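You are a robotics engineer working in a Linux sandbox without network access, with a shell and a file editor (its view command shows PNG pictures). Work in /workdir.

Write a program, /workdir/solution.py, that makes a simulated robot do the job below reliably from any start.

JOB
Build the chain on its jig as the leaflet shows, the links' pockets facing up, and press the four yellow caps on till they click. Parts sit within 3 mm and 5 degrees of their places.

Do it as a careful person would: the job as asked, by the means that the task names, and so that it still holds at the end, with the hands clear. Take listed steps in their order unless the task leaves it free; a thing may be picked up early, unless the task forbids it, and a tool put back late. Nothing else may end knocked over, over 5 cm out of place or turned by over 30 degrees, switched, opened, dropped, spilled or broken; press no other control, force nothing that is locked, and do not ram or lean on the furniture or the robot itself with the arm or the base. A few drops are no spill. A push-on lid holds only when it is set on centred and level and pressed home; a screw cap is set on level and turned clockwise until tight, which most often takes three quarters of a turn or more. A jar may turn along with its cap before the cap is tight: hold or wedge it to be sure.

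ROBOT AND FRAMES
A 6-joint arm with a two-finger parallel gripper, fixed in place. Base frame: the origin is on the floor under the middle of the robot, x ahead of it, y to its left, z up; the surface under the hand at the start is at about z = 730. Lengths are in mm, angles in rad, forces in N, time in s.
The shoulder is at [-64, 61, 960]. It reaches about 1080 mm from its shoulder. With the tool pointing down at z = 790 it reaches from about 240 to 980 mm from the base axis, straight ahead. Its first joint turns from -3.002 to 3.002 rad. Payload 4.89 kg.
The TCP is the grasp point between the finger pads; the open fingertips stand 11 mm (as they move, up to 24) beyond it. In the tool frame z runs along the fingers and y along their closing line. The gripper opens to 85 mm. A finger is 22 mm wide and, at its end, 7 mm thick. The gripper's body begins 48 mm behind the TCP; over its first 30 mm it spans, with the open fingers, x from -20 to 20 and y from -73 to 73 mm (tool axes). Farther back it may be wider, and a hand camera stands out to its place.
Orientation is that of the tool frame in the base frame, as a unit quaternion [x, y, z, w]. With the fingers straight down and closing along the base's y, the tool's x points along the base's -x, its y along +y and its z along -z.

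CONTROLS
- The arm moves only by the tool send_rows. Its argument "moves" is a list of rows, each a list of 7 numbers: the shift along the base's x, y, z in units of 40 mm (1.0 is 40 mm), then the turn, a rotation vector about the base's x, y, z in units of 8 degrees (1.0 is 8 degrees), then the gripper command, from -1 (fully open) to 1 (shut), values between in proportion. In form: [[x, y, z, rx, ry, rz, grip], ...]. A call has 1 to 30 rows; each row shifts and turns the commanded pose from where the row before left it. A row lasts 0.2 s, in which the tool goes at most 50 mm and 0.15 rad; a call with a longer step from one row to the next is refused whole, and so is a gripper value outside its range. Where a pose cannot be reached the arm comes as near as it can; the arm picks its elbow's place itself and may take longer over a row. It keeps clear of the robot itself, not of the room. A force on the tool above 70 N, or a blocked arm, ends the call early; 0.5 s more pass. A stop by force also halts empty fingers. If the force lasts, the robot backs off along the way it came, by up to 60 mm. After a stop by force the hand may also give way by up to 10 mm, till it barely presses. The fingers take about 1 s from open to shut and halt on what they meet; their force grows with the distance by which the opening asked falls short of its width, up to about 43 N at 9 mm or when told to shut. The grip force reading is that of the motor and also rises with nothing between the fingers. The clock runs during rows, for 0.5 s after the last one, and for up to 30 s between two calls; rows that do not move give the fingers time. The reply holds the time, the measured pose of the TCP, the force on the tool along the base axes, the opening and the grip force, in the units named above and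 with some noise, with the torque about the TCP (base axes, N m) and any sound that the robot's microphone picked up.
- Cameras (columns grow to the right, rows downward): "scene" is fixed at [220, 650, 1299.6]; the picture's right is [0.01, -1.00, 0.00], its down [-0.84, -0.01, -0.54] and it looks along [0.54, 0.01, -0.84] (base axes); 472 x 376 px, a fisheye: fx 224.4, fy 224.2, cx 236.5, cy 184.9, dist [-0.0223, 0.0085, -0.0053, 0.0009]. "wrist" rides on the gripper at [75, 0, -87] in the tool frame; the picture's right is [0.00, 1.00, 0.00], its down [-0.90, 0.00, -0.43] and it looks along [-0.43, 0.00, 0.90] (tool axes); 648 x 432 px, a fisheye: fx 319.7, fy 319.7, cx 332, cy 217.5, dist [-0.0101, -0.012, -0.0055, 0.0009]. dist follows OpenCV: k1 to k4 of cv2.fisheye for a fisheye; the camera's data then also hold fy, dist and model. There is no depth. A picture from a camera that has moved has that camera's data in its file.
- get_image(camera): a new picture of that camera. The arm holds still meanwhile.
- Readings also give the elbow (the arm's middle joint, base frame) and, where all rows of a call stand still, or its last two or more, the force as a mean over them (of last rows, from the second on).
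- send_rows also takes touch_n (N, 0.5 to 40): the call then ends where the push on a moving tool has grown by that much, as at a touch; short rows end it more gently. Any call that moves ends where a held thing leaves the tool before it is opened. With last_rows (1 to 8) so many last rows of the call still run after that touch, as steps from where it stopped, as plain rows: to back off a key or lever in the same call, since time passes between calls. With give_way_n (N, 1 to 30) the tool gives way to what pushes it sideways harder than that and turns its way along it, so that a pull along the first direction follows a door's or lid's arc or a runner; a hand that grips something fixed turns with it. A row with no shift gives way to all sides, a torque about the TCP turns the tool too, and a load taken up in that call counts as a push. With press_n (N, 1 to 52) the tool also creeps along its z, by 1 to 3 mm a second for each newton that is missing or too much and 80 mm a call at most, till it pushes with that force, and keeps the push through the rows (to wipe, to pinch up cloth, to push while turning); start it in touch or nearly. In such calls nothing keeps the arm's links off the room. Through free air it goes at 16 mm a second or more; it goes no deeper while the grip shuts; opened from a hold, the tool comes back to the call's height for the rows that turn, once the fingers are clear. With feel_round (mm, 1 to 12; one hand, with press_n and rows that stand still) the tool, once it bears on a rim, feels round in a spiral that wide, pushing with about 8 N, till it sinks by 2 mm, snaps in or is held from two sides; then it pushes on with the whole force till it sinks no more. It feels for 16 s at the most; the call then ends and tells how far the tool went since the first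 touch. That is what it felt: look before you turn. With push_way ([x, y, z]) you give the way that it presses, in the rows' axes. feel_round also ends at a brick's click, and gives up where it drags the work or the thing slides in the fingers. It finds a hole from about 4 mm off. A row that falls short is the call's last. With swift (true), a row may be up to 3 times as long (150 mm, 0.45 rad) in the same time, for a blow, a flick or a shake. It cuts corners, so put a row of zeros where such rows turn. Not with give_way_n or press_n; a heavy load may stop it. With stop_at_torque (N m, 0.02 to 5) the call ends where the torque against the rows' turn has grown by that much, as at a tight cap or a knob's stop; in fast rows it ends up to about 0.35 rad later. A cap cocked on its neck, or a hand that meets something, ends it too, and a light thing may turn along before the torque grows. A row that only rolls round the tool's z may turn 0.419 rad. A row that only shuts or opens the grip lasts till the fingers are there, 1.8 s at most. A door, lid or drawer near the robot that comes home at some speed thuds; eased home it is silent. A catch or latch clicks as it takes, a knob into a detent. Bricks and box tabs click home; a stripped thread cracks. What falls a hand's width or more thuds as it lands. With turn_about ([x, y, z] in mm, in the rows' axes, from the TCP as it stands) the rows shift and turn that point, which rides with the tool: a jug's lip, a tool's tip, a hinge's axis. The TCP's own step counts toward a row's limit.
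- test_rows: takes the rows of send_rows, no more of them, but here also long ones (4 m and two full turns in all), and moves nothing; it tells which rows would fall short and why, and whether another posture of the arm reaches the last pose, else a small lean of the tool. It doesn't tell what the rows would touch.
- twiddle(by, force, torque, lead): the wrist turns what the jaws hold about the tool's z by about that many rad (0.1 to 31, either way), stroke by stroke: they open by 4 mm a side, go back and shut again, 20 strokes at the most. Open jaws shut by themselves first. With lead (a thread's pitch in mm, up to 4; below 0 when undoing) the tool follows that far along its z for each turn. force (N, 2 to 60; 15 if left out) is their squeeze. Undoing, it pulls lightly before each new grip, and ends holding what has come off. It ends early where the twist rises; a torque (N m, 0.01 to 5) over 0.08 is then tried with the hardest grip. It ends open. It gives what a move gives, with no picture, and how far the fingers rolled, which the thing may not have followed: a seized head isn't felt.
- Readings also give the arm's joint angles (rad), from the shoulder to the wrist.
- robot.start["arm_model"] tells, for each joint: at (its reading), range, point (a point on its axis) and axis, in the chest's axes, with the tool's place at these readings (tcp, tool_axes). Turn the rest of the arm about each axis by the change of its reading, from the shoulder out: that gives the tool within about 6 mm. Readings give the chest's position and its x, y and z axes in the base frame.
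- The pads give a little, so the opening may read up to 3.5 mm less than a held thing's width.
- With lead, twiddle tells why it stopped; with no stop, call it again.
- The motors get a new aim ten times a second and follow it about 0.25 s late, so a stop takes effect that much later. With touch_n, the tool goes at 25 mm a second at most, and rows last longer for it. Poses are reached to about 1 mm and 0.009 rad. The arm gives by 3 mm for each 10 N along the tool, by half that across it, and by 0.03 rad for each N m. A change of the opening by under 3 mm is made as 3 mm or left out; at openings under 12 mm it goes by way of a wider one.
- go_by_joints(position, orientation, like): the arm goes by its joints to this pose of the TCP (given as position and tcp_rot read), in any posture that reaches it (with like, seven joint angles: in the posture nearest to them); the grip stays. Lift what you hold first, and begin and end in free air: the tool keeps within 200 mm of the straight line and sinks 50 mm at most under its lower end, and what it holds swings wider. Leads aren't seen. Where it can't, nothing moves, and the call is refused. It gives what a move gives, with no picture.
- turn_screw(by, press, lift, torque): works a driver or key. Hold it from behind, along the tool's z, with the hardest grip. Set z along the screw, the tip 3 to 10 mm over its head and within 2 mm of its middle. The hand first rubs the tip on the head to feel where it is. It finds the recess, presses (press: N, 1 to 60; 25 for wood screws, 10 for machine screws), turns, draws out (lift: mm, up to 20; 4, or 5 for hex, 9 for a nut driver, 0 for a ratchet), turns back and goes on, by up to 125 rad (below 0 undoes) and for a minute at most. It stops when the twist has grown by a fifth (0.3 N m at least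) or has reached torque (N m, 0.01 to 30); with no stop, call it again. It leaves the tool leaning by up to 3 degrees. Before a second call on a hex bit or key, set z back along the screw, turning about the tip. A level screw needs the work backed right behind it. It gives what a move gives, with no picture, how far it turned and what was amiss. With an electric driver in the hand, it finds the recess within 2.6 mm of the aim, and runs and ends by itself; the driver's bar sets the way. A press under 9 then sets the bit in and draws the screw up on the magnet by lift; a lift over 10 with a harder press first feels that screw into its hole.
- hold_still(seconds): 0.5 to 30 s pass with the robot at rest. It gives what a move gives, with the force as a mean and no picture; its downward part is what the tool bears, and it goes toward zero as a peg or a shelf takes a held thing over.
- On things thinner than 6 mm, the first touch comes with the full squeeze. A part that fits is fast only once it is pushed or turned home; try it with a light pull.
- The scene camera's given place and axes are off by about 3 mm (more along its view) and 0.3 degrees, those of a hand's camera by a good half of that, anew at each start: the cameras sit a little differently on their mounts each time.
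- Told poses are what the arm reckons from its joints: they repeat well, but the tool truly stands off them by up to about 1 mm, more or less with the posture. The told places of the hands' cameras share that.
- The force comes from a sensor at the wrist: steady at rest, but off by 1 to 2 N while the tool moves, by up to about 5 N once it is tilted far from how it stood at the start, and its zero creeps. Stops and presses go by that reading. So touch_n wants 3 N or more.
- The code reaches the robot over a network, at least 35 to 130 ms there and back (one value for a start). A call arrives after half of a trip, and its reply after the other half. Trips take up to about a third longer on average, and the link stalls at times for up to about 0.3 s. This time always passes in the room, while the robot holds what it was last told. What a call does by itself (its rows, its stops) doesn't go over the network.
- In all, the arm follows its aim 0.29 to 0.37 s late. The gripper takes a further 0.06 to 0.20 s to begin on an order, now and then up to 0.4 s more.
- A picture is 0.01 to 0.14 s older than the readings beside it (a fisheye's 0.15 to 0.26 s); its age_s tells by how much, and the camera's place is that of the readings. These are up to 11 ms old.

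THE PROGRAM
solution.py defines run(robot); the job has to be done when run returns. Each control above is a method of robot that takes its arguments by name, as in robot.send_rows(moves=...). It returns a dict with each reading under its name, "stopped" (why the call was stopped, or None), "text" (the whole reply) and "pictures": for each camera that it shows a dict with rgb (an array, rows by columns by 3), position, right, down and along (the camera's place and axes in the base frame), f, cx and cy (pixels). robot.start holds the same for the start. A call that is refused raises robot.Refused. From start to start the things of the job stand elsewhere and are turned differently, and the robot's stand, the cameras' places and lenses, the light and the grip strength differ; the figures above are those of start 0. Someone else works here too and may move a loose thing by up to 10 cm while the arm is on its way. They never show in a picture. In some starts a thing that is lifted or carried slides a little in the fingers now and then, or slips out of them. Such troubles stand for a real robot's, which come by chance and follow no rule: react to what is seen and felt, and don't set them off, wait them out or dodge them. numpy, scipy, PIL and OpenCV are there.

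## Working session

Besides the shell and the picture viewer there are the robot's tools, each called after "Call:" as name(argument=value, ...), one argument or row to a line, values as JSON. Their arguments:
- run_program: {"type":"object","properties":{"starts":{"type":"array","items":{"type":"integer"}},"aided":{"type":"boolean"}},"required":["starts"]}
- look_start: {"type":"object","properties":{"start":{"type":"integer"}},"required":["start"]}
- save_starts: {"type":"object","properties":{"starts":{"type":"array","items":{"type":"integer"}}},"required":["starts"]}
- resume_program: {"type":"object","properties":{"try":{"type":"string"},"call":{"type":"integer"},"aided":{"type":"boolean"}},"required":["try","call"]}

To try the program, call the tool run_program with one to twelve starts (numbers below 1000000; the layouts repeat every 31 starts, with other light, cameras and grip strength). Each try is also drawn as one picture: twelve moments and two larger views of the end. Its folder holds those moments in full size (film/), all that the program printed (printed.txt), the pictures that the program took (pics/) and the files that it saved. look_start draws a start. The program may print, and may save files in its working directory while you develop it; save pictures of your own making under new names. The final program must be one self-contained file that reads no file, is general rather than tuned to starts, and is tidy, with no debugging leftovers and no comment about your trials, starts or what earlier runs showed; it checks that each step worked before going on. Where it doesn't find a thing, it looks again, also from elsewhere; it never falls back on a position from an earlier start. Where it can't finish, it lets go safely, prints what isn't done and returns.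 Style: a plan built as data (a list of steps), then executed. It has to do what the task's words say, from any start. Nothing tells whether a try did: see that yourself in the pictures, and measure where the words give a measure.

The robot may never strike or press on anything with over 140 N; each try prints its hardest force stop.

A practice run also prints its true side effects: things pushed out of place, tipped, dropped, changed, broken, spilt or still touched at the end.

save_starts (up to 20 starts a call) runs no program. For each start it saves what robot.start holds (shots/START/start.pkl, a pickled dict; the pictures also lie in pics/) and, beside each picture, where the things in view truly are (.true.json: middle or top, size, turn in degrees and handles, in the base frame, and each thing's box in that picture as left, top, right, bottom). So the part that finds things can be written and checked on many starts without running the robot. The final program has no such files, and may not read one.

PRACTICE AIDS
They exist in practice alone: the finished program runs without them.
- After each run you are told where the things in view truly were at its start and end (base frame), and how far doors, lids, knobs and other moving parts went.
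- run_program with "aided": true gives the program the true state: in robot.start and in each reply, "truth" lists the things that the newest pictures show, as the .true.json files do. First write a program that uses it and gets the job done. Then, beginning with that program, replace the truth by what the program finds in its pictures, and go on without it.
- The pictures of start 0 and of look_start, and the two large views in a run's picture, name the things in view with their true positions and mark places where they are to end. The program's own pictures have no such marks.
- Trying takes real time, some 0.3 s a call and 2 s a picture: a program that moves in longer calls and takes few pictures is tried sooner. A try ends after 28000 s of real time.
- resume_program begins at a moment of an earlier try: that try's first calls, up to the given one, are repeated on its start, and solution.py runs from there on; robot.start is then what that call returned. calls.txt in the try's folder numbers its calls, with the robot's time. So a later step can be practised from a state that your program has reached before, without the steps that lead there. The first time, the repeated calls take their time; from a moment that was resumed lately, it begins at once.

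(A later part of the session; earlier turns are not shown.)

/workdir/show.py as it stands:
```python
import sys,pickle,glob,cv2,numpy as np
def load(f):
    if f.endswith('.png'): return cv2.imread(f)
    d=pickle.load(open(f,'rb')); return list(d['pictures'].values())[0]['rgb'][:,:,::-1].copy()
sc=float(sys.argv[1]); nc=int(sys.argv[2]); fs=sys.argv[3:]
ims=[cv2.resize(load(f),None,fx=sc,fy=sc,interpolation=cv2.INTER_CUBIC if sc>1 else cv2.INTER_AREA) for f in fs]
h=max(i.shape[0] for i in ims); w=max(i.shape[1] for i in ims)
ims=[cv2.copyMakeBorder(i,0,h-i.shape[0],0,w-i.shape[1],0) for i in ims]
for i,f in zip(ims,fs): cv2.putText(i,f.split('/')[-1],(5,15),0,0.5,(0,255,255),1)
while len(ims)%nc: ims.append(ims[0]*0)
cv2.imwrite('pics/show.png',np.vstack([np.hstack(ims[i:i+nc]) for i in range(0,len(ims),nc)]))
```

```bash
cd /workdir && cat src/5_plan.py
```

```text
# ---------------------------------------------------------------------------------------------
# Choosing how to take hold of a part
# ---------------------------------------------------------------------------------------------

STANDOFF, DRAG = 35.0, 30.0
LEAST_GAP, EASY_GAP, MOST_PITCH, MOST_FALL = 0.3, 1.2, 62.0, 3.0


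@dataclass
class Grasp:
    """`held` is the part in the tool's frame. `rest` is the tool's pose for putting the part down
    in a handier way, or None if it can go straight onto the jig."""
    tool: Pose
    held: Part
    width: float
    opening: float
    rest: Pose = None


def closing_frames(part):
    """The part's pose as the fingers would hold it, each with a closing direction, the width along
    it and a cost. Pads that come at a slight slant to a link's sides turn it square."""
    shape, pose = part.shape, part.pose
    if shape.round:
        width = 2 * np.hypot(*shape.solids[-1][:, :2].T).max()
        ways = [(Pose(pose.R @ turn(Z, a), pose.t), Y, width, 0.0) for a in range(0, 360, 15)]
    else:
        ways = [(Pose(pose.R @ turn(X, slant), pose.t), side * axis, 2 * shape.half @ axis, (slant / 5) ** 2)
                for axis in (Y, Z) for side in (1, -1) for slant in (0, -5, 5, -10, 10)]
    level = 0.4 if pose.up[2] > 0.7 else 0.2
    return [(pose, pose.R @ axis, width, cost) for pose, axis, width, cost in ways if abs((pose.R @ axis)[2]) < level]


def tool_turns(pose, closing, square_only):
    """Tool axes for a closing direction: square to the part, or else pitched."""
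    pointings = [-pose.up] if pose.up[2] > 0.6 else []
    if not square_only:
        down = unit(closing * closing[2] - Z)
        pointings += [turn(closing, pitch) @ down for pitch in np.arange(-60, 61, 7.5)]
    return [axes_from(z, np.cross(closing, z)) for z in pointings]


def grip_places(shape, pose, R, width):
    """Where the TCP may be for tool axes R, with a cost for each place: the pads should cover a
    good length of the part's middle line, near its middle."""
    line, length = (pose.up, shape.half[2] - 1) if shape.round else (pose.R[:, 0], shape.half[0])
    slides = {PIN: (10,), ROLLER: (0,), CAP: (0,)}.get(shape, (0, -16, 16, -32, 32))
    slide, aside, short = np.array(list(product(slides, (0, -4, 4, -8, 8), (2, 3.5, 5, 6, 7, 9))), float).T
    tips = pose.t + slide[:, None] * line + np.c_[aside, 0 * aside, min(shape.half[2], 8) - short] @ R.T
    spine = (pose.t + np.arange(-length, length + 0.1)[:, None] * line - tips[:, None]) @ R
    depth = -spine[..., 2] * (abs(spine[..., 0]) < 10.5)
    covered = ((0.5 < depth) & (depth < 36)).sum(1)
    cost = 12 / np.maximum(covered, 1) + 3 / np.clip(depth.max(1), 0.5, 6) + 0.1 * short + 0.04 * abs(aside) + 0.03 * abs(slide)
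    centred = (abs(aside) <= 4) & (short <= 5) & ((slide == 0) | (shape is PIN))
    good = covered >= 5
    return (tips - fingertip(width) * R[:, 2])[good], cost[good], centred[good]


def ways_down(shape, R_held, t_held, width):
    """Level attitudes of the tool in which a held part would rest, each with its cost and its height
    over the floor. t_held may list several places of the part in the hand."""
    hand = box_corners(fingers(width) + BODY)
    for up in (X, -X, Y, -Y, Z, -Z):
        R = axes_from(R_held @ up, X).T
        _, turns, tilt = rest_of(shape, Pose(R @ R_held, np.zeros(3)))
        pitch = angle(R[:, 2], -Z)
        if tilt < 10 and pitch < MOST_PITCH:
            height = -(t_held @ R[2] + (shape.corners @ (R @ R_held)[2]).min())
            fall = np.maximum(0.0, EASY_GAP - (hand @ R[2]).min() - height)
            yield R, np.where(fall < MOST_FALL, 10 * turns + (pitch / 45) ** 2 + 0.3 * fall, np.inf), height + fall


def way_is_clear(tool, hand, obstacles):
    return (all(reachable(backed(tool, d)) for d in (0, STANDOFF))
            and gaps(tool.R, [backed(tool, d).t for d in np.linspace(0, STANDOFF, 4)], hand, obstacles).min() > LEAST_GAP - 0.1)


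def free_place(held, width, R, height, jig, floors, things):
    """The tool's pose for putting a held part down where the board has room, or None. With the
    fingers closing along the arm, the part can be taken again at any pitch."""
    spots = jig(sheet_of_points((-320, 80), (320, 200), 20.0).reshape(-1, 3) + Z * BOARD)
    spots = spots[np.linalg.norm((spots - SHOULDER)[:, :2], axis=1) < 860]
    room = gaps(np.eye(3), spots + 8 * Z, [box((0, 0, 0), (0, 0, 0))], things)
    hand, options = fingers(width) + fingers(width + 14) + BODY, []
    for spot, yaw in product(spots[np.argsort(-room)[:12]], range(0, 360, 20)):
        tool = Pose(turn(Z, yaw) @ R, spot + Z * height - (turn(Z, yaw) @ R @ held.pose.t) * [1, 1, 0])
        if way_is_clear(tool, hand, floors + things):
            part = tool * held.pose
            gap = min(gaps(tool.R, tool.t, hand, things)[0], gaps(part.R, part.t, [Box(at(), held.shape.half)], things)[0])
            options.append((min(gap, 25) - abs(abs(roll_of(tool)) - 90) / 6, gap, tool))
    _, gap, tool = max(options, key=lambda option: option[0], default=(0, 0, None))
    return tool if gap > 4 else None


def plan_grasp(part, jig, floors, things):
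    """A grasp square to the part if there is one; else the one that lets it be put down best."""
    shape = part.shape
    near = [thing for thing in things if np.linalg.norm(thing.pose.t - part.pose.t) < 250 + thing.half.max()]
    for square_only in (True, False):
        options = []
        for (pose, closing, width, slant_cost), extra in product(closing_frames(part), (14, 7)):
            hand = fingers(width) + fingers(width + extra) + BODY
            for R in tool_turns(pose, closing, square_only):
                places, cost, centred = grip_places(shape, pose, R, width)
                headroom = gaps(R, places, hand, floors)
                cost += 0.7 * (headroom < EASY_GAP)
                fine = (headroom > LEAST_GAP) & (gaps(R, places, BODY, part.boxes) > 3)
                fine &= (centred if square_only else True) & reachable(backed(Pose(R, places), STANDOFF))
                if not fine.any():
                    continue
                places, cost = places[fine], cost[fine]
                gap = gaps(R, places, hand, near)
                cost = np.where(gap > 2, cost + 4 / np.clip(gap, 2, 12), np.inf) + (extra < 10) * 0.5 + slant_cost
                cost += (angle(R[:, 2], -Z) / 45) ** 2 + abs(roll_of(Pose(R, places[0]))) / 400
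                R_held, t_held = R.T @ pose.R, (pose.t - places) @ R
                for R_down, more, height in [(None, 0.0, cost)] if square_only else ways_down(shape, R_held, t_held, width):
                    i = np.argmin(cost + more)
                    grasp = Grasp(Pose(R, places[i]), Part(shape, Pose(R_held, t_held[i])), width, width + extra)
                    options.append(((cost + more)[i], grasp, hand, R_down, height[i]))
        for cost, grasp, hand, R_down, height in sorted(options, key=lambda option: option[0]):
            if np.isfinite(cost) and way_is_clear(grasp.tool, hand, floors + near):
                grasp.rest = None if square_only else free_place(grasp.held, grasp.width, R_down, height, jig, floors, things)
                if square_only or grasp.rest:
                    return grasp
    return None


def plan_drag(part, floors, things):
    """For a part that the fingers can't get round: the tool's pose with the shut fingertips on top of
    it, and the shift that gives it the most room. None if it can't be dragged."""
    body, hand = part.boxes[-1], fingers(0) + BODY
    top = body.pose.t + Z * (body.half / np.maximum(abs(body.pose.R[2]), 1e-6)).min()
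    walls = [thing for thing in floors + things if box_corners([thing])[:, 2].max() > box_corners([body])[:, 2].min() + 3]
    options = []
    for way in heading(np.arange(0, 360, 15)):
        path = np.linspace(0, DRAG, 6)[:, None] * way
        room = gaps(part.pose.R, part.pose.t + path, Part(part.shape, at()).boxes, walls)
        if room.min() < min(room[0], 1) - 0.5 or room[-1] < room[0] + 3:
            continue
        for ahead, yaw in product((-4, 0, 4, 8), range(0, 360, 30)):
            tool = Pose(axes_from(-Z, heading(bearing(way) + yaw)), top + ahead * way + fingertip(0) * Z)
            gap = gaps(tool.R, tool.t + path, hand, walls).min()
            if gap > 1.5 and reachable(backed(tool, STANDOFF)) and reachable(tool.moved(path[-1])):
                options.append((min(room[-1], DRAG) + min(gap, 4) - 0.7 * ahead - abs(roll_of(tool)) / 90, tool, path[-1]))
    return max(options, key=lambda option: option[0])[1:] if options else None
```

```bash
cd /workdir && cat src/6_job.py
```

```text
# ---------------------------------------------------------------------------------------------
# The job
# ---------------------------------------------------------------------------------------------

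@dataclass(frozen=True)
class Step:
    """Put a part on the jig with its middle at x and its underside at this height."""
    title: str
    shape: Shape
    x: float
    height: float

    @property
    def pose(self):
        return at(self.x, 0, self.height + self.shape.half[2])

    def covers(self, other):
        return self.height > other.height and abs(self.x - other.x) < self.shape.half[0] + other.shape.half[0]


PLAN = [
    *(Step(f"pin {n} into its socket", PIN, x, -SOCKET_DEPTH) for n, x in enumerate(SOCKETS, 1)),
    Step("lower blue link onto pins 1 and 2", BLUE_LINK, -68, 0),
    Step("lower blue link onto pins 3 and 4", BLUE_LINK, 68, 0),
    Step("roller onto pin 1", ROLLER, SOCKETS[0], LAYER),
    Step("roller onto pin 4", ROLLER, SOCKETS[3], LAYER),
    Step("red link onto pins 2 and 3", RED_LINK, 0, LAYER),
    Step("upper blue link onto pins 1 and 2", BLUE_LINK, -68, 2 * LAYER),
    Step("upper blue link onto pins 3 and 4", BLUE_LINK, 68, 2 * LAYER),
    *(Step(f"cap onto pin {n}", CAP, x, 3 * LAYER) for n, x in enumerate(SOCKETS, 1)),
]

# Places of the camera over the board for a survey, and for a wider one when a part is missing.
SURVEY = [(-260, 20), (0, 20), (260, 20)]
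WIDE_SURVEY = [(-380, 130), (-340, -130), (0, -130), (340, -130), (380, 130), (0, 70)]
SEARCH_AREA = (-540, -280), (540, 370)
TRIES = 15


class Builder:
    """Carries out the plan. `built` lists the steps that are done, `loose` the parts that lie about."""

    def __init__(self, robot):
        self.arm = Arm(robot)
        self.jig = self.work = None
        self.loose, self.built, self.clicked, self.surveys = [], [], set(), 0

    def remaining(self):
        return [step for step in PLAN if step not in self.built]

    def target(self, step):
        return Part(step.shape, self.jig * step.pose)

    def parts(self, but=None):
        return [part for part in self.loose if part is not but] + [self.target(step) for step in self.built]

    # ----- getting about -----

    def on_board(self, boxes):
        return [Box(self.jig * piece.pose, piece.half) for piece in boxes]

    def obstacles(self, but=None):
        """The floors, and everything that stands on them."""
        return self.on_board(FLOORS + TRAYS), self.on_board(FIXTURES) + [piece for part in self.parts(but) for piece in part.boxes]

    def ground(self):
        return Ground(self.jig, FLOORS + [Box(step.pose, step.shape.half) for step in self.built if step.shape is not PIN])

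    def near_leaflet(self, pose):
        return self.jig is not None and gaps(pose.R, pose.t, fingers(MAX_OPENING) + BODY, self.on_board([LEAFLET]))[0] < 10

    def go_above(self, goal):
        """Up and across at a safe height; by way of the jig if the leaflet is in the way."""
        arm = self.arm
        start, end = arm.raised(arm.pose), arm.raised(goal)
        way = [arm.raised(pose) for pose in sweep(start, end)]
        if any(self.near_leaflet(pose) for pose in way[1:-1]):
            hub = with_roll(self.jig((0, 0, 110)), -Z, (roll_of(start) + roll_of(end)) / 2)
            way = [arm.raised(pose) for pose in sweep(start, hub) + sweep(hub, end)]
        arm.follow(([start] * 2 if np.linalg.norm(start.t - arm.pose.t) > 5 else []) + way)

    def come_down(self, goal):
        """From above, feeling for anything in the way."""
        if self.arm.advance(goal.t - self.arm.pose.t, 8):
            raise Setback("the hand met something on its way down")
        self.arm.align(goal)

    def look_from(self, pose):
        self.go_above(pose)
        return self.arm.look()

    def overview(self, x, y):
        R = self.jig.R @ turn(X, -12) @ axes_from(-Z, -Y)
        return self.look_from(Pose(R, self.jig((x, y, 335)) - R @ CAMERA.t))

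    def close_views(self, part):
        """Two pictures of a part, from left and right; a lying roller or cap is seen from both ends."""
        centre, options = part.pose.t, []
        along = 0 if abs(part.pose.up[2]) > 0.5 else {ROLLER: 1, CAP: 1, PIN: -1}.get(part.shape, 0)
        for lean, roll in product((0, 0.2, 0.4, 0.7), range(-150, 151, 30)):
            R = with_roll(centre, unit(lean * unit((centre - SHOULDER) * [1, 1, 0]) - Z), roll).R
            poses = [Pose(R, centre - R @ (20, y, 112)) for y in (65, -65)]
            cost = 10 * lean + abs(roll - roll_of(self.arm.pose)) / 90 - 5 * along * abs(R[:, 1] @ part.pose.up)
            options.append((cost + 100 * sum(not reachable(pose) or self.near_leaflet(pose) for pose in poses), poses))
        poses = min(options, key=lambda option: option[0])[1]
        return [self.look_from(pose) for pose in sorted(poses, key=lambda pose: np.linalg.norm(pose.t - self.arm.pose.t))]

    # ----- finding things -----

    def find_the_jig(self):
        """Sweep the table for the jig, then measure it closely and calibrate the camera on it."""
        arm = self.arm
        arm.grip(MAX_OPENING)
        height = max(arm.pose.t[2], TABLE_Z + 350)
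        arm.follow([drawn_in(Pose(arm.pose.R, np.r_[arm.pose.t[:2], height]))])
        ahead = bearing(arm.pose.t - SHOULDER)
        for radius, swing in product((600, 480, 720), (0, 30, -30, 60, -60)):
            self.jig = None
            self.jig = find_jig(self.look_from(with_roll(np.r_[(SHOULDER + radius * heading(ahead + swing))[:2], height], -Z, 0)))
            self.jig = self.jig and find_jig(self.overview(0, 0))
            if not self.jig:
                continue
            level = [Pose(self.jig.R @ axes_from(-Z, x), self.jig((0, 0, 90))) for x in (X, -X, -Y)]
            self.work, opposite = sorted(level[:2], key=lambda pose: abs(roll_of(pose)))
            views = [self.look_from(pose) for pose in (opposite * at(x=-30), level[2] * at(x=-40), self.work * at(x=-70), self.work * at(x=20))]
            self.jig, arm.mount, arm.white = calibrate(self.jig, views)
            return
        raise Setback("the jig is nowhere to be seen")

    def survey(self, spots):
        """List the loose parts anew. No two surveys are made from quite the same places."""
        self.surveys += 1
        dx, dy, _ = 25 * heading(137 * self.surveys)
        views, self.loose = [self.overview(x + dx, y + dy) for x, y in spots], []
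        for colour in ("blue", "red", "yellow"):
            self.loose += find_parts(colour, views, self.ground(), *SEARCH_AREA, self.parts())
        if sockets := [self.target(step).pose for step in self.remaining() if step.shape is PIN]:
            holders = [self.jig * at(x, y, BOARD + PIN.half[2]) for x, y in HOLDERS]
            self.loose += find_pins(views, self.ground(), *SEARCH_AREA, self.parts(), holders + sockets, len(sockets))

    def measure(self, part):
        """Look closely where a loose part should be, and list what is there in its stead. Gives the
        part as it lies now, or None."""
        views, place = self.close_views(part), self.jig.local(part.pose.t)
        self.loose.remove(part)
        ground, others = self.ground(), self.parts()
        if part.shape is PIN:
            found = find_pins(views, ground, place - 75, place + 75, others, [part.pose] if part.pose.up[2] > 0.9 else [], 1)[:1]
        elif not (found := find_parts(part.shape.colour, views, ground, place - 75, place + 75, others)):
            fit = fit_part([part.shape], part.pose.t, bearing(part.pose.R[:, 0]), views, ground, others)
            found = [fit] if fit else []
        self.loose += found
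        alike = [other for other in found if other.shape is part.shape]
        return min(alike, key=lambda other: np.linalg.norm(other.pose.t - part.pose.t), default=None)

    def sightings(self, shape):
        """The loose parts of a shape, each freshly measured: what has fallen on the jig first, then
        what lies ready and near. When these run out or one has gone, the table is surveyed again."""
        def bother(part):
            off_the_jig = (floor_under(self.jig.local(part.pose(shape.corners))) < 0).all()
            return off_the_jig, rest_of(shape, part.pose)[1], np.linalg.norm(part.pose.t - self.jig.t)

        for spots in (None, SURVEY, WIDE_SURVEY):
            if spots:
                self.survey(spots)
            for part in sorted((part for part in self.loose if part.shape is shape), key=bother):
                if found := self.measure(part):
                    yield found
                elif not spots:
                    break

    # ----- handling -----

    def pick(self, part, grasp):
        arm, name, ready = self.arm, part.shape.name, backed(grasp.tool, STANDOFF)
        self.go_above(ready)
        arm.grip(grasp.opening)
        self.come_down(ready)
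        if arm.advance(grasp.tool.t - arm.pose.t, 6) and np.linalg.norm(grasp.tool.t - arm.pose.t) > 3:
            raise Setback(f"the fingers met something on their way to the {name}")
        centre = arm.pose.local(part.pose.t) * [1, 0, 1]
        arm.grip(0)
        if abs(arm.opening - grasp.width) > 3:
            arm.grip(max(grasp.opening, arm.opening + 4))
            raise Setback(f"the fingers missed the {name}")
        self.loose.remove(part)
        arm.held = Part(part.shape, Pose(grasp.held.pose.R, centre))

    def let_go(self):
        arm = self.arm
        part, arm.held = Part(arm.held.shape, arm.pose * arm.held.pose), None
        arm.grip(arm.opening + 14)
        arm.follow([backed(arm.pose, STANDOFF)])
        return part

    def put_down(self, rest):
        self.go_above(rest)
        self.arm.advance(rest.t - self.arm.pose.t, 4)
        self.loose.append(self.let_go())

    def set_aside(self):
        """Put the held part down on the board, wherever there is room."""
        held, width = self.arm.held, self.arm.opening
        ways = sorted(ways_down(held.shape, held.pose.R, held.pose.t, width), key=lambda way: way[1])
        rests = (free_place(held, width, R, height, self.jig, *self.obstacles()) for R, _, height in ways)
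        self.put_down(next(filter(None, rests), Pose(self.work.R, self.jig((0, 130, BOARD + fingertip(0))))))

    def drag(self, part, tool, shift):
        arm = self.arm
        if self.touch(tool):
            arm.send(arm.rows(shift / 10) * 10 + arm.rows(), press_n=6)
            part.pose = part.pose.moved(0.7 * shift)
        arm.follow([backed(arm.pose, STANDOFF)])

    def touch(self, tool):
        """Set the shut fingertips on something; gives whether they met it."""
        self.go_above(tool)
        self.arm.grip(0)
        self.come_down(backed(tool, 12))
        return self.arm.advance(-15 * Z, 4)

    def inspect(self):
        """Measure how the part sits in the fingers. It may have slid or swung between the pads, but
        the picture has to show that clearly."""
        arm, shape, was = self.arm, self.arm.held.shape, self.arm.held.pose
        view = arm.look()

        def credit(part):
            now = view.tool.inverse() * part.pose
            return agreement(part, view) - min(abs(now.t - was.t) @ (0.07, 0, 0.012) + 0.03 * angle(now.up, was.up), 0.25)

        starts = [at(x, 0, z) * was * Pose(turn(Y, pitch), np.zeros(3)) for x, z, pitch in product((0, -6, 6), (0, 5, 10), (0, -10, 10))]
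        fits = [refine(shape, view.tool * was, [view], (1.0, 0.6, 0.6, 0.3, 0.5, 0.5), (4, 2, 2))]
        fits += [refine(shape, view.tool * at(z=z) * was, [view], (0.5, 0.6, 3, 0.3, 1, 0.5), (6, 4, 2, 2)) for z in range(0, 16, 3)]
        fits += [refine(shape, view.tool * start, [view], (2, 0.6, 3, 0.3, 5, 0.5), (6, 4, 2, 2)) for start in starts]
        best = max((Part(shape, pose) for pose in fits), key=credit)
        if not shown(best, [view]):
            raise Setback(f"the {shape.name} can't be made out in the fingers")
        arm.held = Part(shape, view.tool.inverse() * best.pose)
        if angle(arm.held.pose.up, -Z) > 15:
            raise Setback(f"the {shape.name} has swung in the fingers")

    def seating(self, target):
        """The tool's pose that puts the held part at a target pose."""
        held = self.arm.held
        R = shortest_turn(self.work.R @ held.pose.up, Z) @ self.work.R
        if not held.shape.round:
            length = R @ held.pose.R[:, 0]
            R = shortest_turn(length, target.R[:, 0] * np.sign(length @ target.R[:, 0])) @ R
        return Pose(R, target.t - R @ held.pose.t)

    def insert(self, step):
        """Lower the held part into its place. If it stands on a rim, feel for the hole or look again."""
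        arm, target = self.arm, self.target(step).pose
        entry = (0 if step.shape is PIN else PIN_TOP) - step.height
        beside = target.moved(np.copysign(75, self.jig.local(arm.pose.t)[1] + 50) * self.jig.R[:, 1])

        def above():
            return (arm.pose * arm.held.pose).t[2] - target.t[2]

        for attempt in range(3):
            self.go_above(self.seating(beside))
            self.inspect()
            hover = self.seating(target).moved((entry + 5) * Z)
            self.go_above(hover)
            if not arm.advance(hover.t - arm.pose.t, 8):
                arm.align(hover)
            arm.advance(-(above() + 3) * Z, 6)
            if attempt and above() > entry - 4:
                arm.send(arm.rows() * 3, press_n=10, feel_round=3)
            if above() < entry - 4:
                break
        else:
            raise Setback(f"the {step.shape.name} does not go into its place")
        if above() > 2.5:
            arm.advance(-(above() + 3) * Z, 15)

    def press_on(self, step):
        """Press the held cap till it clicks; if it gives in the grip instead, use the shut fingertips."""
        arm = self.arm
        arm.press(35)
        self.let_go()
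        top = Pose(self.work.R, self.target(step).pose((0, 0, CAP.half[2] + fingertip(0))))
        for force in (42, 52):
            if arm.clicked:
                break
            if self.touch(top):
                arm.press(force)
            arm.follow([backed(arm.pose, 50)])
        if arm.clicked:
            self.clicked.add(step)

    # ----- checking -----

    def in_place(self, step, views):
        target = self.target(step).pose
        part = Part(step.shape, refine(step.shape, target, views, (1.5, 1.5, 0.5, 1, 1, 1), (4, 2, 2)))
        upturned = Part(step.shape, part.pose * Pose(turn(X, 180), np.zeros(3)))
        pocket_up = step.shape.round or merit(part, views) > merit(upturned, views)
        return np.linalg.norm(part.pose.t - target.t) < 3 and shown(part, views) and pocket_up

    def review(self):
        """Look the jig over, and strike off a step whose part should be on top but isn't there. A cap
        that has clicked stays: pulling it would lift the whole chain."""
        self.arm.grip(MAX_OPENING)
        view = self.look_from(Pose(self.jig.R @ axes_from(-Z, -Y), self.jig((0, 10, 115))))
        for step in self.built:
            if any(other.covers(step) for other in self.built) or self.in_place(step, [view]):
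                continue
            if not self.in_place(step, self.close_views(self.target(step))) and step not in self.clicked:
                self.built.remove(step)
                raise Setback(f"the {step.shape.name} is not in its place ({step.title})")

    # ----- the plan -----

    def free_the_hand(self):
        arm = self.arm
        if arm.held:
            self.set_aside()
        arm.follow([arm.raised(arm.pose)])
        arm.grip(MAX_OPENING)

    def fetch(self, shape):
        """Pick up a part so that it can go onto the jig, or else bring one into a handier place."""
        for part in self.sightings(shape):
            floors, things = self.obstacles(but=part)
            if grasp := plan_grasp(part, self.jig, floors, things):
                self.pick(part, grasp)
                if grasp.rest:
                    self.put_down(grasp.rest)
                return
            if move := plan_drag(part, floors, things):
                self.drag(part, *move)
                return
        raise Setback(f"no {shape.name} can be seen and reached")

    def work_on(self, step):
        """Do a step, or make its part ready for the next try."""
        self.fetch(step.shape)
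        if self.arm.held:
            self.arm.clicked = False
            self.insert(step)
            if step.shape is CAP:
                self.press_on(step)
            else:
                self.let_go()
            self.built.append(step)
        self.free_the_hand()
        if step in self.built:
            self.review()

    def build(self):
        """Always take up the first step that isn't done; after a setback, take stock first."""
        self.find_the_jig()
        tries, upset = Counter(), False
        while self.remaining():
            step = self.remaining()[0]
            tries[step] += 1
            if tries[step] > TRIES:
                raise Setback(f"too many tries at: {step.title}")
            try:
                if upset:
                    self.free_the_hand()
                    self.loose = []
                    self.review()
                self.work_on(step)
                upset = False
            except Setback as setback:
                print(f"{step.title}: {setback}")
                upset = True


def run(robot):
    builder = Builder(robot)
    try:
        builder.build()
    except Setback as setback:
        print(f"Stopped: {setback}")
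    finally:
        with suppress(Setback):
            builder.free_the_hand()
    for step in PLAN:
        if step not in builder.built:
            print(f"Not done: {step.title}")
        elif step.shape is CAP and step not in builder.clicked:
            print(f"Pressed, but no click was heard: {step.title}")
```

```bash
cd /workdir && cat dbg.py x_inject.py tv.py sv.py && ls runs | tail -20 && for s in 4 18 21 7 26 16; do echo "== $s"; cat runs/014_start$s/printed.txt | cut -c1-200 | head -60; done
```

```text
# ---- development hooks ----
import pickle as _pk, time as _tm, traceback as _tb
np.set_printoptions(precision=1, suppress=True, linewidth=220)
_N = {'pic': 0, 'call': 0}; _B = {}; _LOG = open('log.txt', 'w')
def _log(*a): print(*a, file=_LOG, flush=True)
_print = print
def print(*a, **k):
    _print(*a, **k)
    if 'file' not in k: _log('>>', *a)
class _Robot:
    def __init__(s, r): s.r = r; s.start = r.start
    def __getattr__(s, n): return getattr(s.r, n)
    def send_rows(s, **k):
        r = s.r.send_rows(**k); _N['call'] += 1
        ex = ' '.join(l for l in r['text'].split('\n') if not l.startswith(('time', 'posi', 'tcp', 'contact', 'ft_', 'grip', 'joint', 'elbow', 'chest')))
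        ex = ex.replace("the force on the tool changed by as much as was asked; the commanded pose now lies on the row's line, as far along as the tool got", 'TOUCH')
        o = {a: b for a, b in k.items() if a != 'moves'}; m = np.array(k['moves'])
        b = _B['b']; p = b.jig.local(r['position']) if b.jig else np.array(r['position'])
        _log(f"      c{_N['call']} t{r['time_s']:.0f} n{len(m)} d{m[:,:3].sum(0)*40} {o or ''} -> {p} w{r['grip_width']} F{r['contact_force']} {ex[:260]}")
        return r
    def get_image(s, **k):
        r = s.r.get_image(**k); _N['call'] += 1; _N['pic'] += 1; b = _B['b']; a = b.arm; _B['truth'] = r.get('truth')
        _pk.dump(dict(pictures=r['pictures'], pose=(a.pose.t, None), w=a.opening, truth=r.get('truth'), mount=(a.mount.R, a.mount.t), white=a.white,
                      jig=b.jig and (b.jig.R, b.jig.t), held=a.held and (a.held.shape.name, a.held.pose.R, a.held.pose.t),
                      loose=[(p.shape.name, p.pose.R, p.pose.t) for p in b.loose], built=[(p.shape.name, p.pose.R, p.pose.t) for p in map(b.target, b.built)]), open(f"v{_N['pic']:03d}.pkl", 'wb'))
        _log(f"      c{_N['call']} pic v{_N['pic']:03d}")
        return r
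def _P(p):
    j = _B['b'].jig
    return f"{p.shape.name}{j.local(p.pose.t)}T{angle(p.pose.up, Z):.0f}"
def _H(p): return f"{p.pose.t} pitch {np.degrees(np.arctan2(p.pose.up[0], -p.pose.up[2])):.1f} roll {np.degrees(np.arcsin(p.pose.up[1])):.1f}"
def _wrap(name, before=None, after=None):
    f = getattr(Builder, name, None)
    if f is None: return
    def g(s, *a, **k):
        if before: _log(' ', name, before(s, *a, **k))
        r = f(s, *a, **k)
        if after: _log('  =', name, after(s, r, *a, **k))
        return r
    setattr(Builder, name, g)
_wrap('work_on', lambda s, st: f"===== {st.title} real {_tm.time()-_N['t0']:.0f}")
_wrap('find_the_jig', None, lambda s, r: f"{s.jig.t} yaw {np.degrees(np.arctan2(*s.jig.R[1::-1,0])):.2f} mount {s.arm.mount.t-CAMERA.t} white {list(np.round(s.arm.white*100))}")
_wrap('survey', None, lambda s, r, *a: f"{len(s.loose)} " + ' '.join(_P(p) for p in s.loose))
_wrap('measure', lambda s, p: _P(p), lambda s, r, p: f"{bool(r)} {_P(r or p)}")
_wrap('pick', lambda s, p, g: f"pitch {angle(g.tool.up,-Z):.0f} roll {roll_of(g.tool):.0f} open {g.opening:.0f} tool {s.jig.local(g.tool.t)} held {_H(g.held)} rest {g.rest and (s.jig.local(g.rest.t), round(angle(g.rest.up,-Z)))}", lambda s, r, p, g: _H(s.arm.held))
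_wrap('inspect', None, lambda s, r, *a: f"sup {support(Part(s.arm.held.shape, _B['v'].tool * s.arm.held.pose), [_B['v']]):.2f} {_H(s.arm.held)} {_T(s)}")
def _T(s):
    T = [t for t in _B.get('truth') or [] if np.linalg.norm(np.array(t['centre']) - s.arm.pose.t) < 50]
    return ' '.join(f"TRUE {s.arm.pose.local(t['centre'])} T{t['tilt']}" for t in T)
_wrap('drag', lambda s, p, t, d: f"{_P(p)} tool {s.jig.local(t.t)} by {d @ s.jig.R}")
_wrap('let_go', lambda s: _P(Part(s.arm.held.shape, s.arm.pose * s.arm.held.pose)))
def _ip(s, r, st, vs):
    t = s.target(st).pose; p = Part(st.shape, refine(st.shape, t, vs, (1.5, 1.5, 0.5, 1, 1, 1), (4, 2, 2)))
    return f"{r} {st.shape.name}{st.x:.0f} n{len(vs)} off {t.local(p.pose.t)} sup {support(p, vs):.2f} tint {0 if st.shape is PIN else tint(p, vs):.2f}"
_wrap('in_place', None, _ip)
_look = Arm.look
def _lk(s): _B['v'] = _look(s); return _B['v']
Arm.look = _lk
_init = Builder.__init__
def _i(s, robot): _B['b'] = s; _init(s, _Robot(robot))
Builder.__init__ = _i
_run = run
def run(robot):
    _N['t0'] = _tm.time()
    try: _run(robot)
    except BaseException: _print(_tb.format_exc()[-1500:]); _log(_tb.format_exc())
    _log('END real', round(_tm.time() - _N['t0']))


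# ---- fault injection (development only) ----
import os as _os
_log('cwd', _os.getcwd())
_F = {'rng': None, 'left': 0}
_follow = Arm.follow
def _fl(s, poses):
    b = _B['b']
    if _F['rng'] is None:
        _F['rng'] = rng = np.random.default_rng(int(s.robot.start['pictures']['wrist']['rgb'].sum()) % 100000)
        _F['steps'] = list(rng.choice(15, 5, replace=False)); _log('drops at', _F['steps'])
    rng = _F['rng']
    if s.held and b.remaining() and (k := PLAN.index(b.remaining()[0])) in _F['steps']:
        p, q = b.jig.local(s.pose.t), b.jig.local(poses[-1].t)
        if abs(p[1]) > 60 and abs(q[1]) < 5 and abs(q[0]) < 120 and p[2] > 80:
            _F['steps'].remove(k)
            mid = s.pose.moved((poses[-1].t - s.pose.t) * rng.uniform(0.15, 1.0)); _follow(s, [mid])
            _log('  DROP', _P(Part(s.held.shape, s.pose * s.held.pose)))
            s.held = None; s.grip(s.opening + 20); s.grip(0)
            raise Setback('injected drop')
    _follow(s, poses)
Arm.follow = _fl
_seat = Builder.seating
def _st(s, target):
    k = PLAN.index(s.remaining()[0]); pose = _seat(s, target)
    if k % 4 == int(s.arm.white[0] * 1e4) % 4: return pose.moved(2.8 * heading(100 * k + s.arm.white[1] * 1e5))
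    return pose
Builder.seating = _st
_press = Arm.press
def _pr(s, force): _press(s, 6 if s.held and len(_B['b'].remaining()) == 2 else force)
Arm.press = _pr
from sol import *
import pickle,glob,json
def LV(f,mount=CAMERA,white=(0,0),hand=None):
    d=pickle.load(open(f,'rb')); v=View(d['pictures']['wrist'],d['pose'][0],fingers(d.get('w',85))+[PALM] if hand is None else hand,mount,white); v.rgb=d['pictures']['wrist']['rgb']; return v
def draw(v,shape,pose,K=4,half=None,edges=True,covers=(),text=''):
    uv=v.project(pose(shape.corners)); o=np.round((uv.min(0)+uv.max(0))/2); h=half or int(np.ptp(uv,axis=0).max()/2+10)
    im=cv2.getRectSubPix(np.ascontiguousarray(v.rgb[:,:,::-1]),(2*h+1,2*h+1),(float(o[0]),float(o[1]))); im=(255*(im/255.)**.7).astype(np.uint8)
    im=cv2.resize(im,None,fx=K,fy=K,interpolation=cv2.INTER_CUBIC)
    P,n,off,st=edges_of(shape,pose,v,2.0); e=v.project(pose(P))+n*off[:,None]
    for q,ee,s in zip(v.project(pose(P)),e,st):
        cv2.circle(im,tuple(np.round((q-o+h+.5)*K-.5).astype(int).tolist()),1,(0,255,0) if s==s else (128,128,128),-1)
        if edges and s>0.05: cv2.circle(im,tuple(np.round((ee-o+h+.5)*K-.5).astype(int).tolist()),1,(255,0,255),-1)
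    cv2.putText(im,text,(2,12),0,0.45,(255,255,255),1)
    return im
def sheet(ims,nc,size,name='pics/a.png'):
    ims=[cv2.resize(i,(size,size),interpolation=cv2.INTER_AREA) if size else i for i in ims]
    while len(ims)%nc: ims.append(ims[0]*0)
    cv2.imwrite(name,np.vstack([np.hstack(ims[i:i+nc]) for i in range(0,len(ims),nc)]))
SHN={s.name:s for s in (BLUE_LINK,RED_LINK,ROLLER,CAP,PIN)}
def LD(run,n):
    """dev pickle -> View with .jig .held .loose .built"""
    d=pickle.load(open(sorted(glob.glob(f'runs/{run}/v{n:03d}.pkl') or glob.glob(f'runs/{run}*/v{n:03d}.pkl'))[0],'rb'))
    v=View(d['pictures']['wrist'],d['pose'][0],[PALM]+([] if d['held'] else fingers(d['w'])),Pose(*d['mount']),d['white']); v.rgb=d['pictures']['wrist']['rgb']
    mk=lambda x:Part(SHN[x[0]],Pose(x[1],x[2]))
    v.jig=d['jig'] and Pose(*d['jig']); v.held=d['held'] and mk(d['held']); v.loose=[mk(x) for x in d['loose']]; v.built=[mk(x) for x in d['built']]
    return v
# sv.py RUN scale ncol n1 n2 ... -> pics/show.png
import sys,glob,subprocess
fs=[f'runs/{sys.argv[1]}/v{int(n):03d}.pkl' for n in sys.argv[4:]]
subprocess.run(['python3','show.py',sys.argv[2],sys.argv[3]]+fs)
008_start61
009_start2
010_start9
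011_start12
011_start19
011_start3
012_start1
012_start11
013_start0
013_start13
013_start17
013_start24
013_start29
013_start30
014_start16
014_start18
014_start21
014_start26
014_start4
014_start7
== 4
pin 1 into its socket: injected drop
pin 2 into its socket: injected drop
pin 3 into its socket: injected drop
red link onto pins 2 and 3: injected drop
cap onto pin 1: injected drop
== 18
pin 1 into its socket: injected drop
pin 2 into its socket: injected drop
pin 2 into its socket: the pin can't be made out in the fingers
lower blue link onto pins 1 and 2: the fingers met something on their way to the blue link
roller onto pin 4: injected drop
roller onto pin 4: the roller does not go into its place
upper blue link onto pins 1 and 2: injected drop
upper blue link onto pins 3 and 4: injected drop
== 21
pin 1 into its socket: injected drop
lower blue link onto pins 3 and 4: the blue link does not go into its place
upper blue link onto pins 3 and 4: injected drop
cap onto pin 1: injected drop
cap onto pin 1: the cap does not go into its place
cap onto pin 1: the cap does not go into its place
cap onto pin 1: the cap does not go into its place
cap onto pin 1: the cap does not go into its place
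cap onto pin 1: the cap does not go into its place
cap onto pin 1: the cap does not go into its place
cap onto pin 1: the cap does not go into its place
cap onto pin 1: the cap does not go into its place
cap onto pin 1: the cap does not go into its place
cap onto pin 1: the cap does not go into its place
cap onto pin 1: the cap does not go into its place
cap onto pin 1: the cap does not go into its place
cap onto pin 1: the cap does not go into its place
cap onto pin 1: the cap does not go into its place
Stopped: too many tries at: cap onto pin 1
Not done: cap onto pin 1
Not done: cap onto pin 2
Not done: cap onto pin 3
Not done: cap onto pin 4
== 7
pin 1 into its socket: injected drop
pin 4 into its socket: injected drop
pin 4 into its socket: the pin slipped out of the fingers
lower blue link onto pins 1 and 2: the fingers missed the blue link
lower blue link onto pins 3 and 4: the blue link does not go into its place
lower blue link onto pins 3 and 4: the blue link does not go into its place
lower blue link onto pins 3 and 4: the blue link does not go into its place
lower blue link onto pins 3 and 4: the blue link is not in its place (lower blue link onto pins 3 and 4)
lower blue link onto pins 3 and 4: the pin is not in its place (pin 3 into its socket)
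pin 3 into its socket: the pin is not in its place (pin 4 into its socket)
pin 3 into its socket: no pin can be seen and reached
pin 3 into its socket: no pin can be seen and reached
pin 3 into its socket: no pin can be seen and reached
pin 3 into its socket: no pin can be seen and reached
pin 3 into its socket: no pin can be seen and reached
pin 3 into its socket: no pin can be seen and reached
pin 3 into its socket: no pin can be seen and reached
pin 3 into its socket: no pin can be seen and reached
pin 3 into its socket: no pin can be seen and reached
pin 3 into its socket: no pin can be seen and reached
pin 3 into its socket: no pin can be seen and reached
pin 3 into its socket: no pin can be seen and reached
pin 3 into its socket: no pin can be seen and reached
Stopped: too many tries at: pin 3 into its socket
Not done: pin 3 into its socket
Not done: pin 4 into its socket
Not done: lower blue link onto pins 3 and 4
Not done: roller onto pin 1
Not done: roller onto pin 4
Not done: red link onto pins 2 and 3
Not done: upper blue link onto pins 1 and 2
Not done: upper blue link onto pins 3 and 4
Not done: cap onto pin 1
Not done: cap onto pin 2
Not done: cap onto pin 3
Not done: cap onto pin 4
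== 26
pin 2 into its socket: injected drop
pin 4 into its socket: injected drop
lower blue link onto pins 1 and 2: the blue link does not go into its place
lower blue link onto pins 1 and 2: the blue link does not go into its place
lower blue link onto pins 1 and 2: the blue link does not go into its place
lower blue link onto pins 1 and 2: the blue link does not go into its place
lower blue link onto pins 1 and 2: the blue link does not go into its place
lower blue link onto pins 1 and 2: the blue link does not go into its place
lower blue link onto pins 1 and 2: the blue link does not go into its place
lower blue link onto pins 1 and 2: the blue link does not go into its place
lower blue link onto pins 1 and 2: the blue link does not go into its place
lower blue link onto pins 1 and 2: the blue link does not go into its place
lower blue link onto pins 1 and 2: the blue link does not go into its place
lower blue link onto pins 1 and 2: the blue link does not go into its place
lower blue link onto pins 1 and 2: the blue link does not go into its place
lower blue link onto pins 1 and 2: the blue link does not go into its place
lower blue link onto pins 1 and 2: the blue link does not go into its place
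Stopped: too many tries at: lower blue link onto pins 1 and 2
Not done: lower blue link onto pins 1 and 2
Not done: lower blue link onto pins 3 and 4
Not done: roller onto pin 1
Not done: roller onto pin 4
Not done: red link onto pins 2 and 3
Not done: upper blue link onto pins 1 and 2
Not done: upper blue link onto pins 3 and 4
Not done: cap onto pin 1
Not done: cap onto pin 2
Not done: cap onto pin 3
Not done: cap onto pin 4
== 16
pin 1 into its socket: injected drop
pin 4 into its socket: injected drop
roller onto pin 4: injected drop
roller onto pin 4: no roller can be seen and reached
roller onto pin 4: no roller can be seen and reached
roller onto pin 4: no roller can be seen and reached
roller onto pin 4: no roller can be seen and reached
roller onto pin 4: no roller can be seen and reached
roller onto pin 4: no roller can be seen and reached
roller onto pin 4: no roller can be seen and reached
roller onto pin 4: no roller can be seen and reached
roller onto pin 4: no roller can be seen and reached
roller onto pin 4: no roller can be seen and reached
roller onto pin 4: no roller can be seen and reached
roller onto pin 4: no roller can be seen and reached
roller onto pin 4: no roller can be seen and reached
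roller onto pin 4: no roller can be seen and reached
Stopped: too many tries at: roller onto pin 4
Not done: roller onto pin 4
Not done: red link onto pins 2 and 3
Not done: upper blue link onto pins 1 and 2
Not done: upper blue link onto pins 3 and 4
Not done: cap onto pin 1
Not done: cap onto pin 2
Not done: cap onto pin 3
Not done: cap onto pin 4
```

```bash
cd /workdir && for s in 4 18 21 7 26 16; do echo "== $s"; grep -c -i 'drag' runs/014_start$s/log.txt; grep -n "press_n': 42\|press_n': 52\|press_n': 6" runs/014_start$s/log.txt | cut -c1-260 | head -8; done
```

```text
== 4
0
825:      c601 t1253 n20 d[0. 0. 0.] {'press_n': 6} -> [34.7  0.5 76.1] w17.7 F[-1.0, -0.5, 5.5] mean force: [-1.06, -0.61, 5.62]
833:      c608 t1266 n20 d[0. 0. 0.] {'press_n': 42} -> [34.2  2.2 86.2] w0.0 F[-3.6, -1.4, 41.2] mean force: [-3.07, -1.78, 37.38] heard: snap
== 18
1
784:      c569 t1242 n11 d[26. 15.  0.] {'press_n': 6} -> [77.  92.3 15.8] w0.0 F[-2.1, -1.6, 4.7] 
960:      c698 t1499 n20 d[0. 0. 0.] {'press_n': 6} -> [33.4  0.5 77.1] w17.5 F[0.1, -0.5, 5.6] mean force: [-0.06, -0.61, 5.34]
972:      c709 t1516 n20 d[0. 0. 0.] {'press_n': 42} -> [34.2  2.8 85.7] w0.0 F[-3.1, -3.4, 41.7] mean force: [-3.17, -2.02, 37.65] heard: snap
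== 21
0
== 7
0
== 26
0
== 16
1
```

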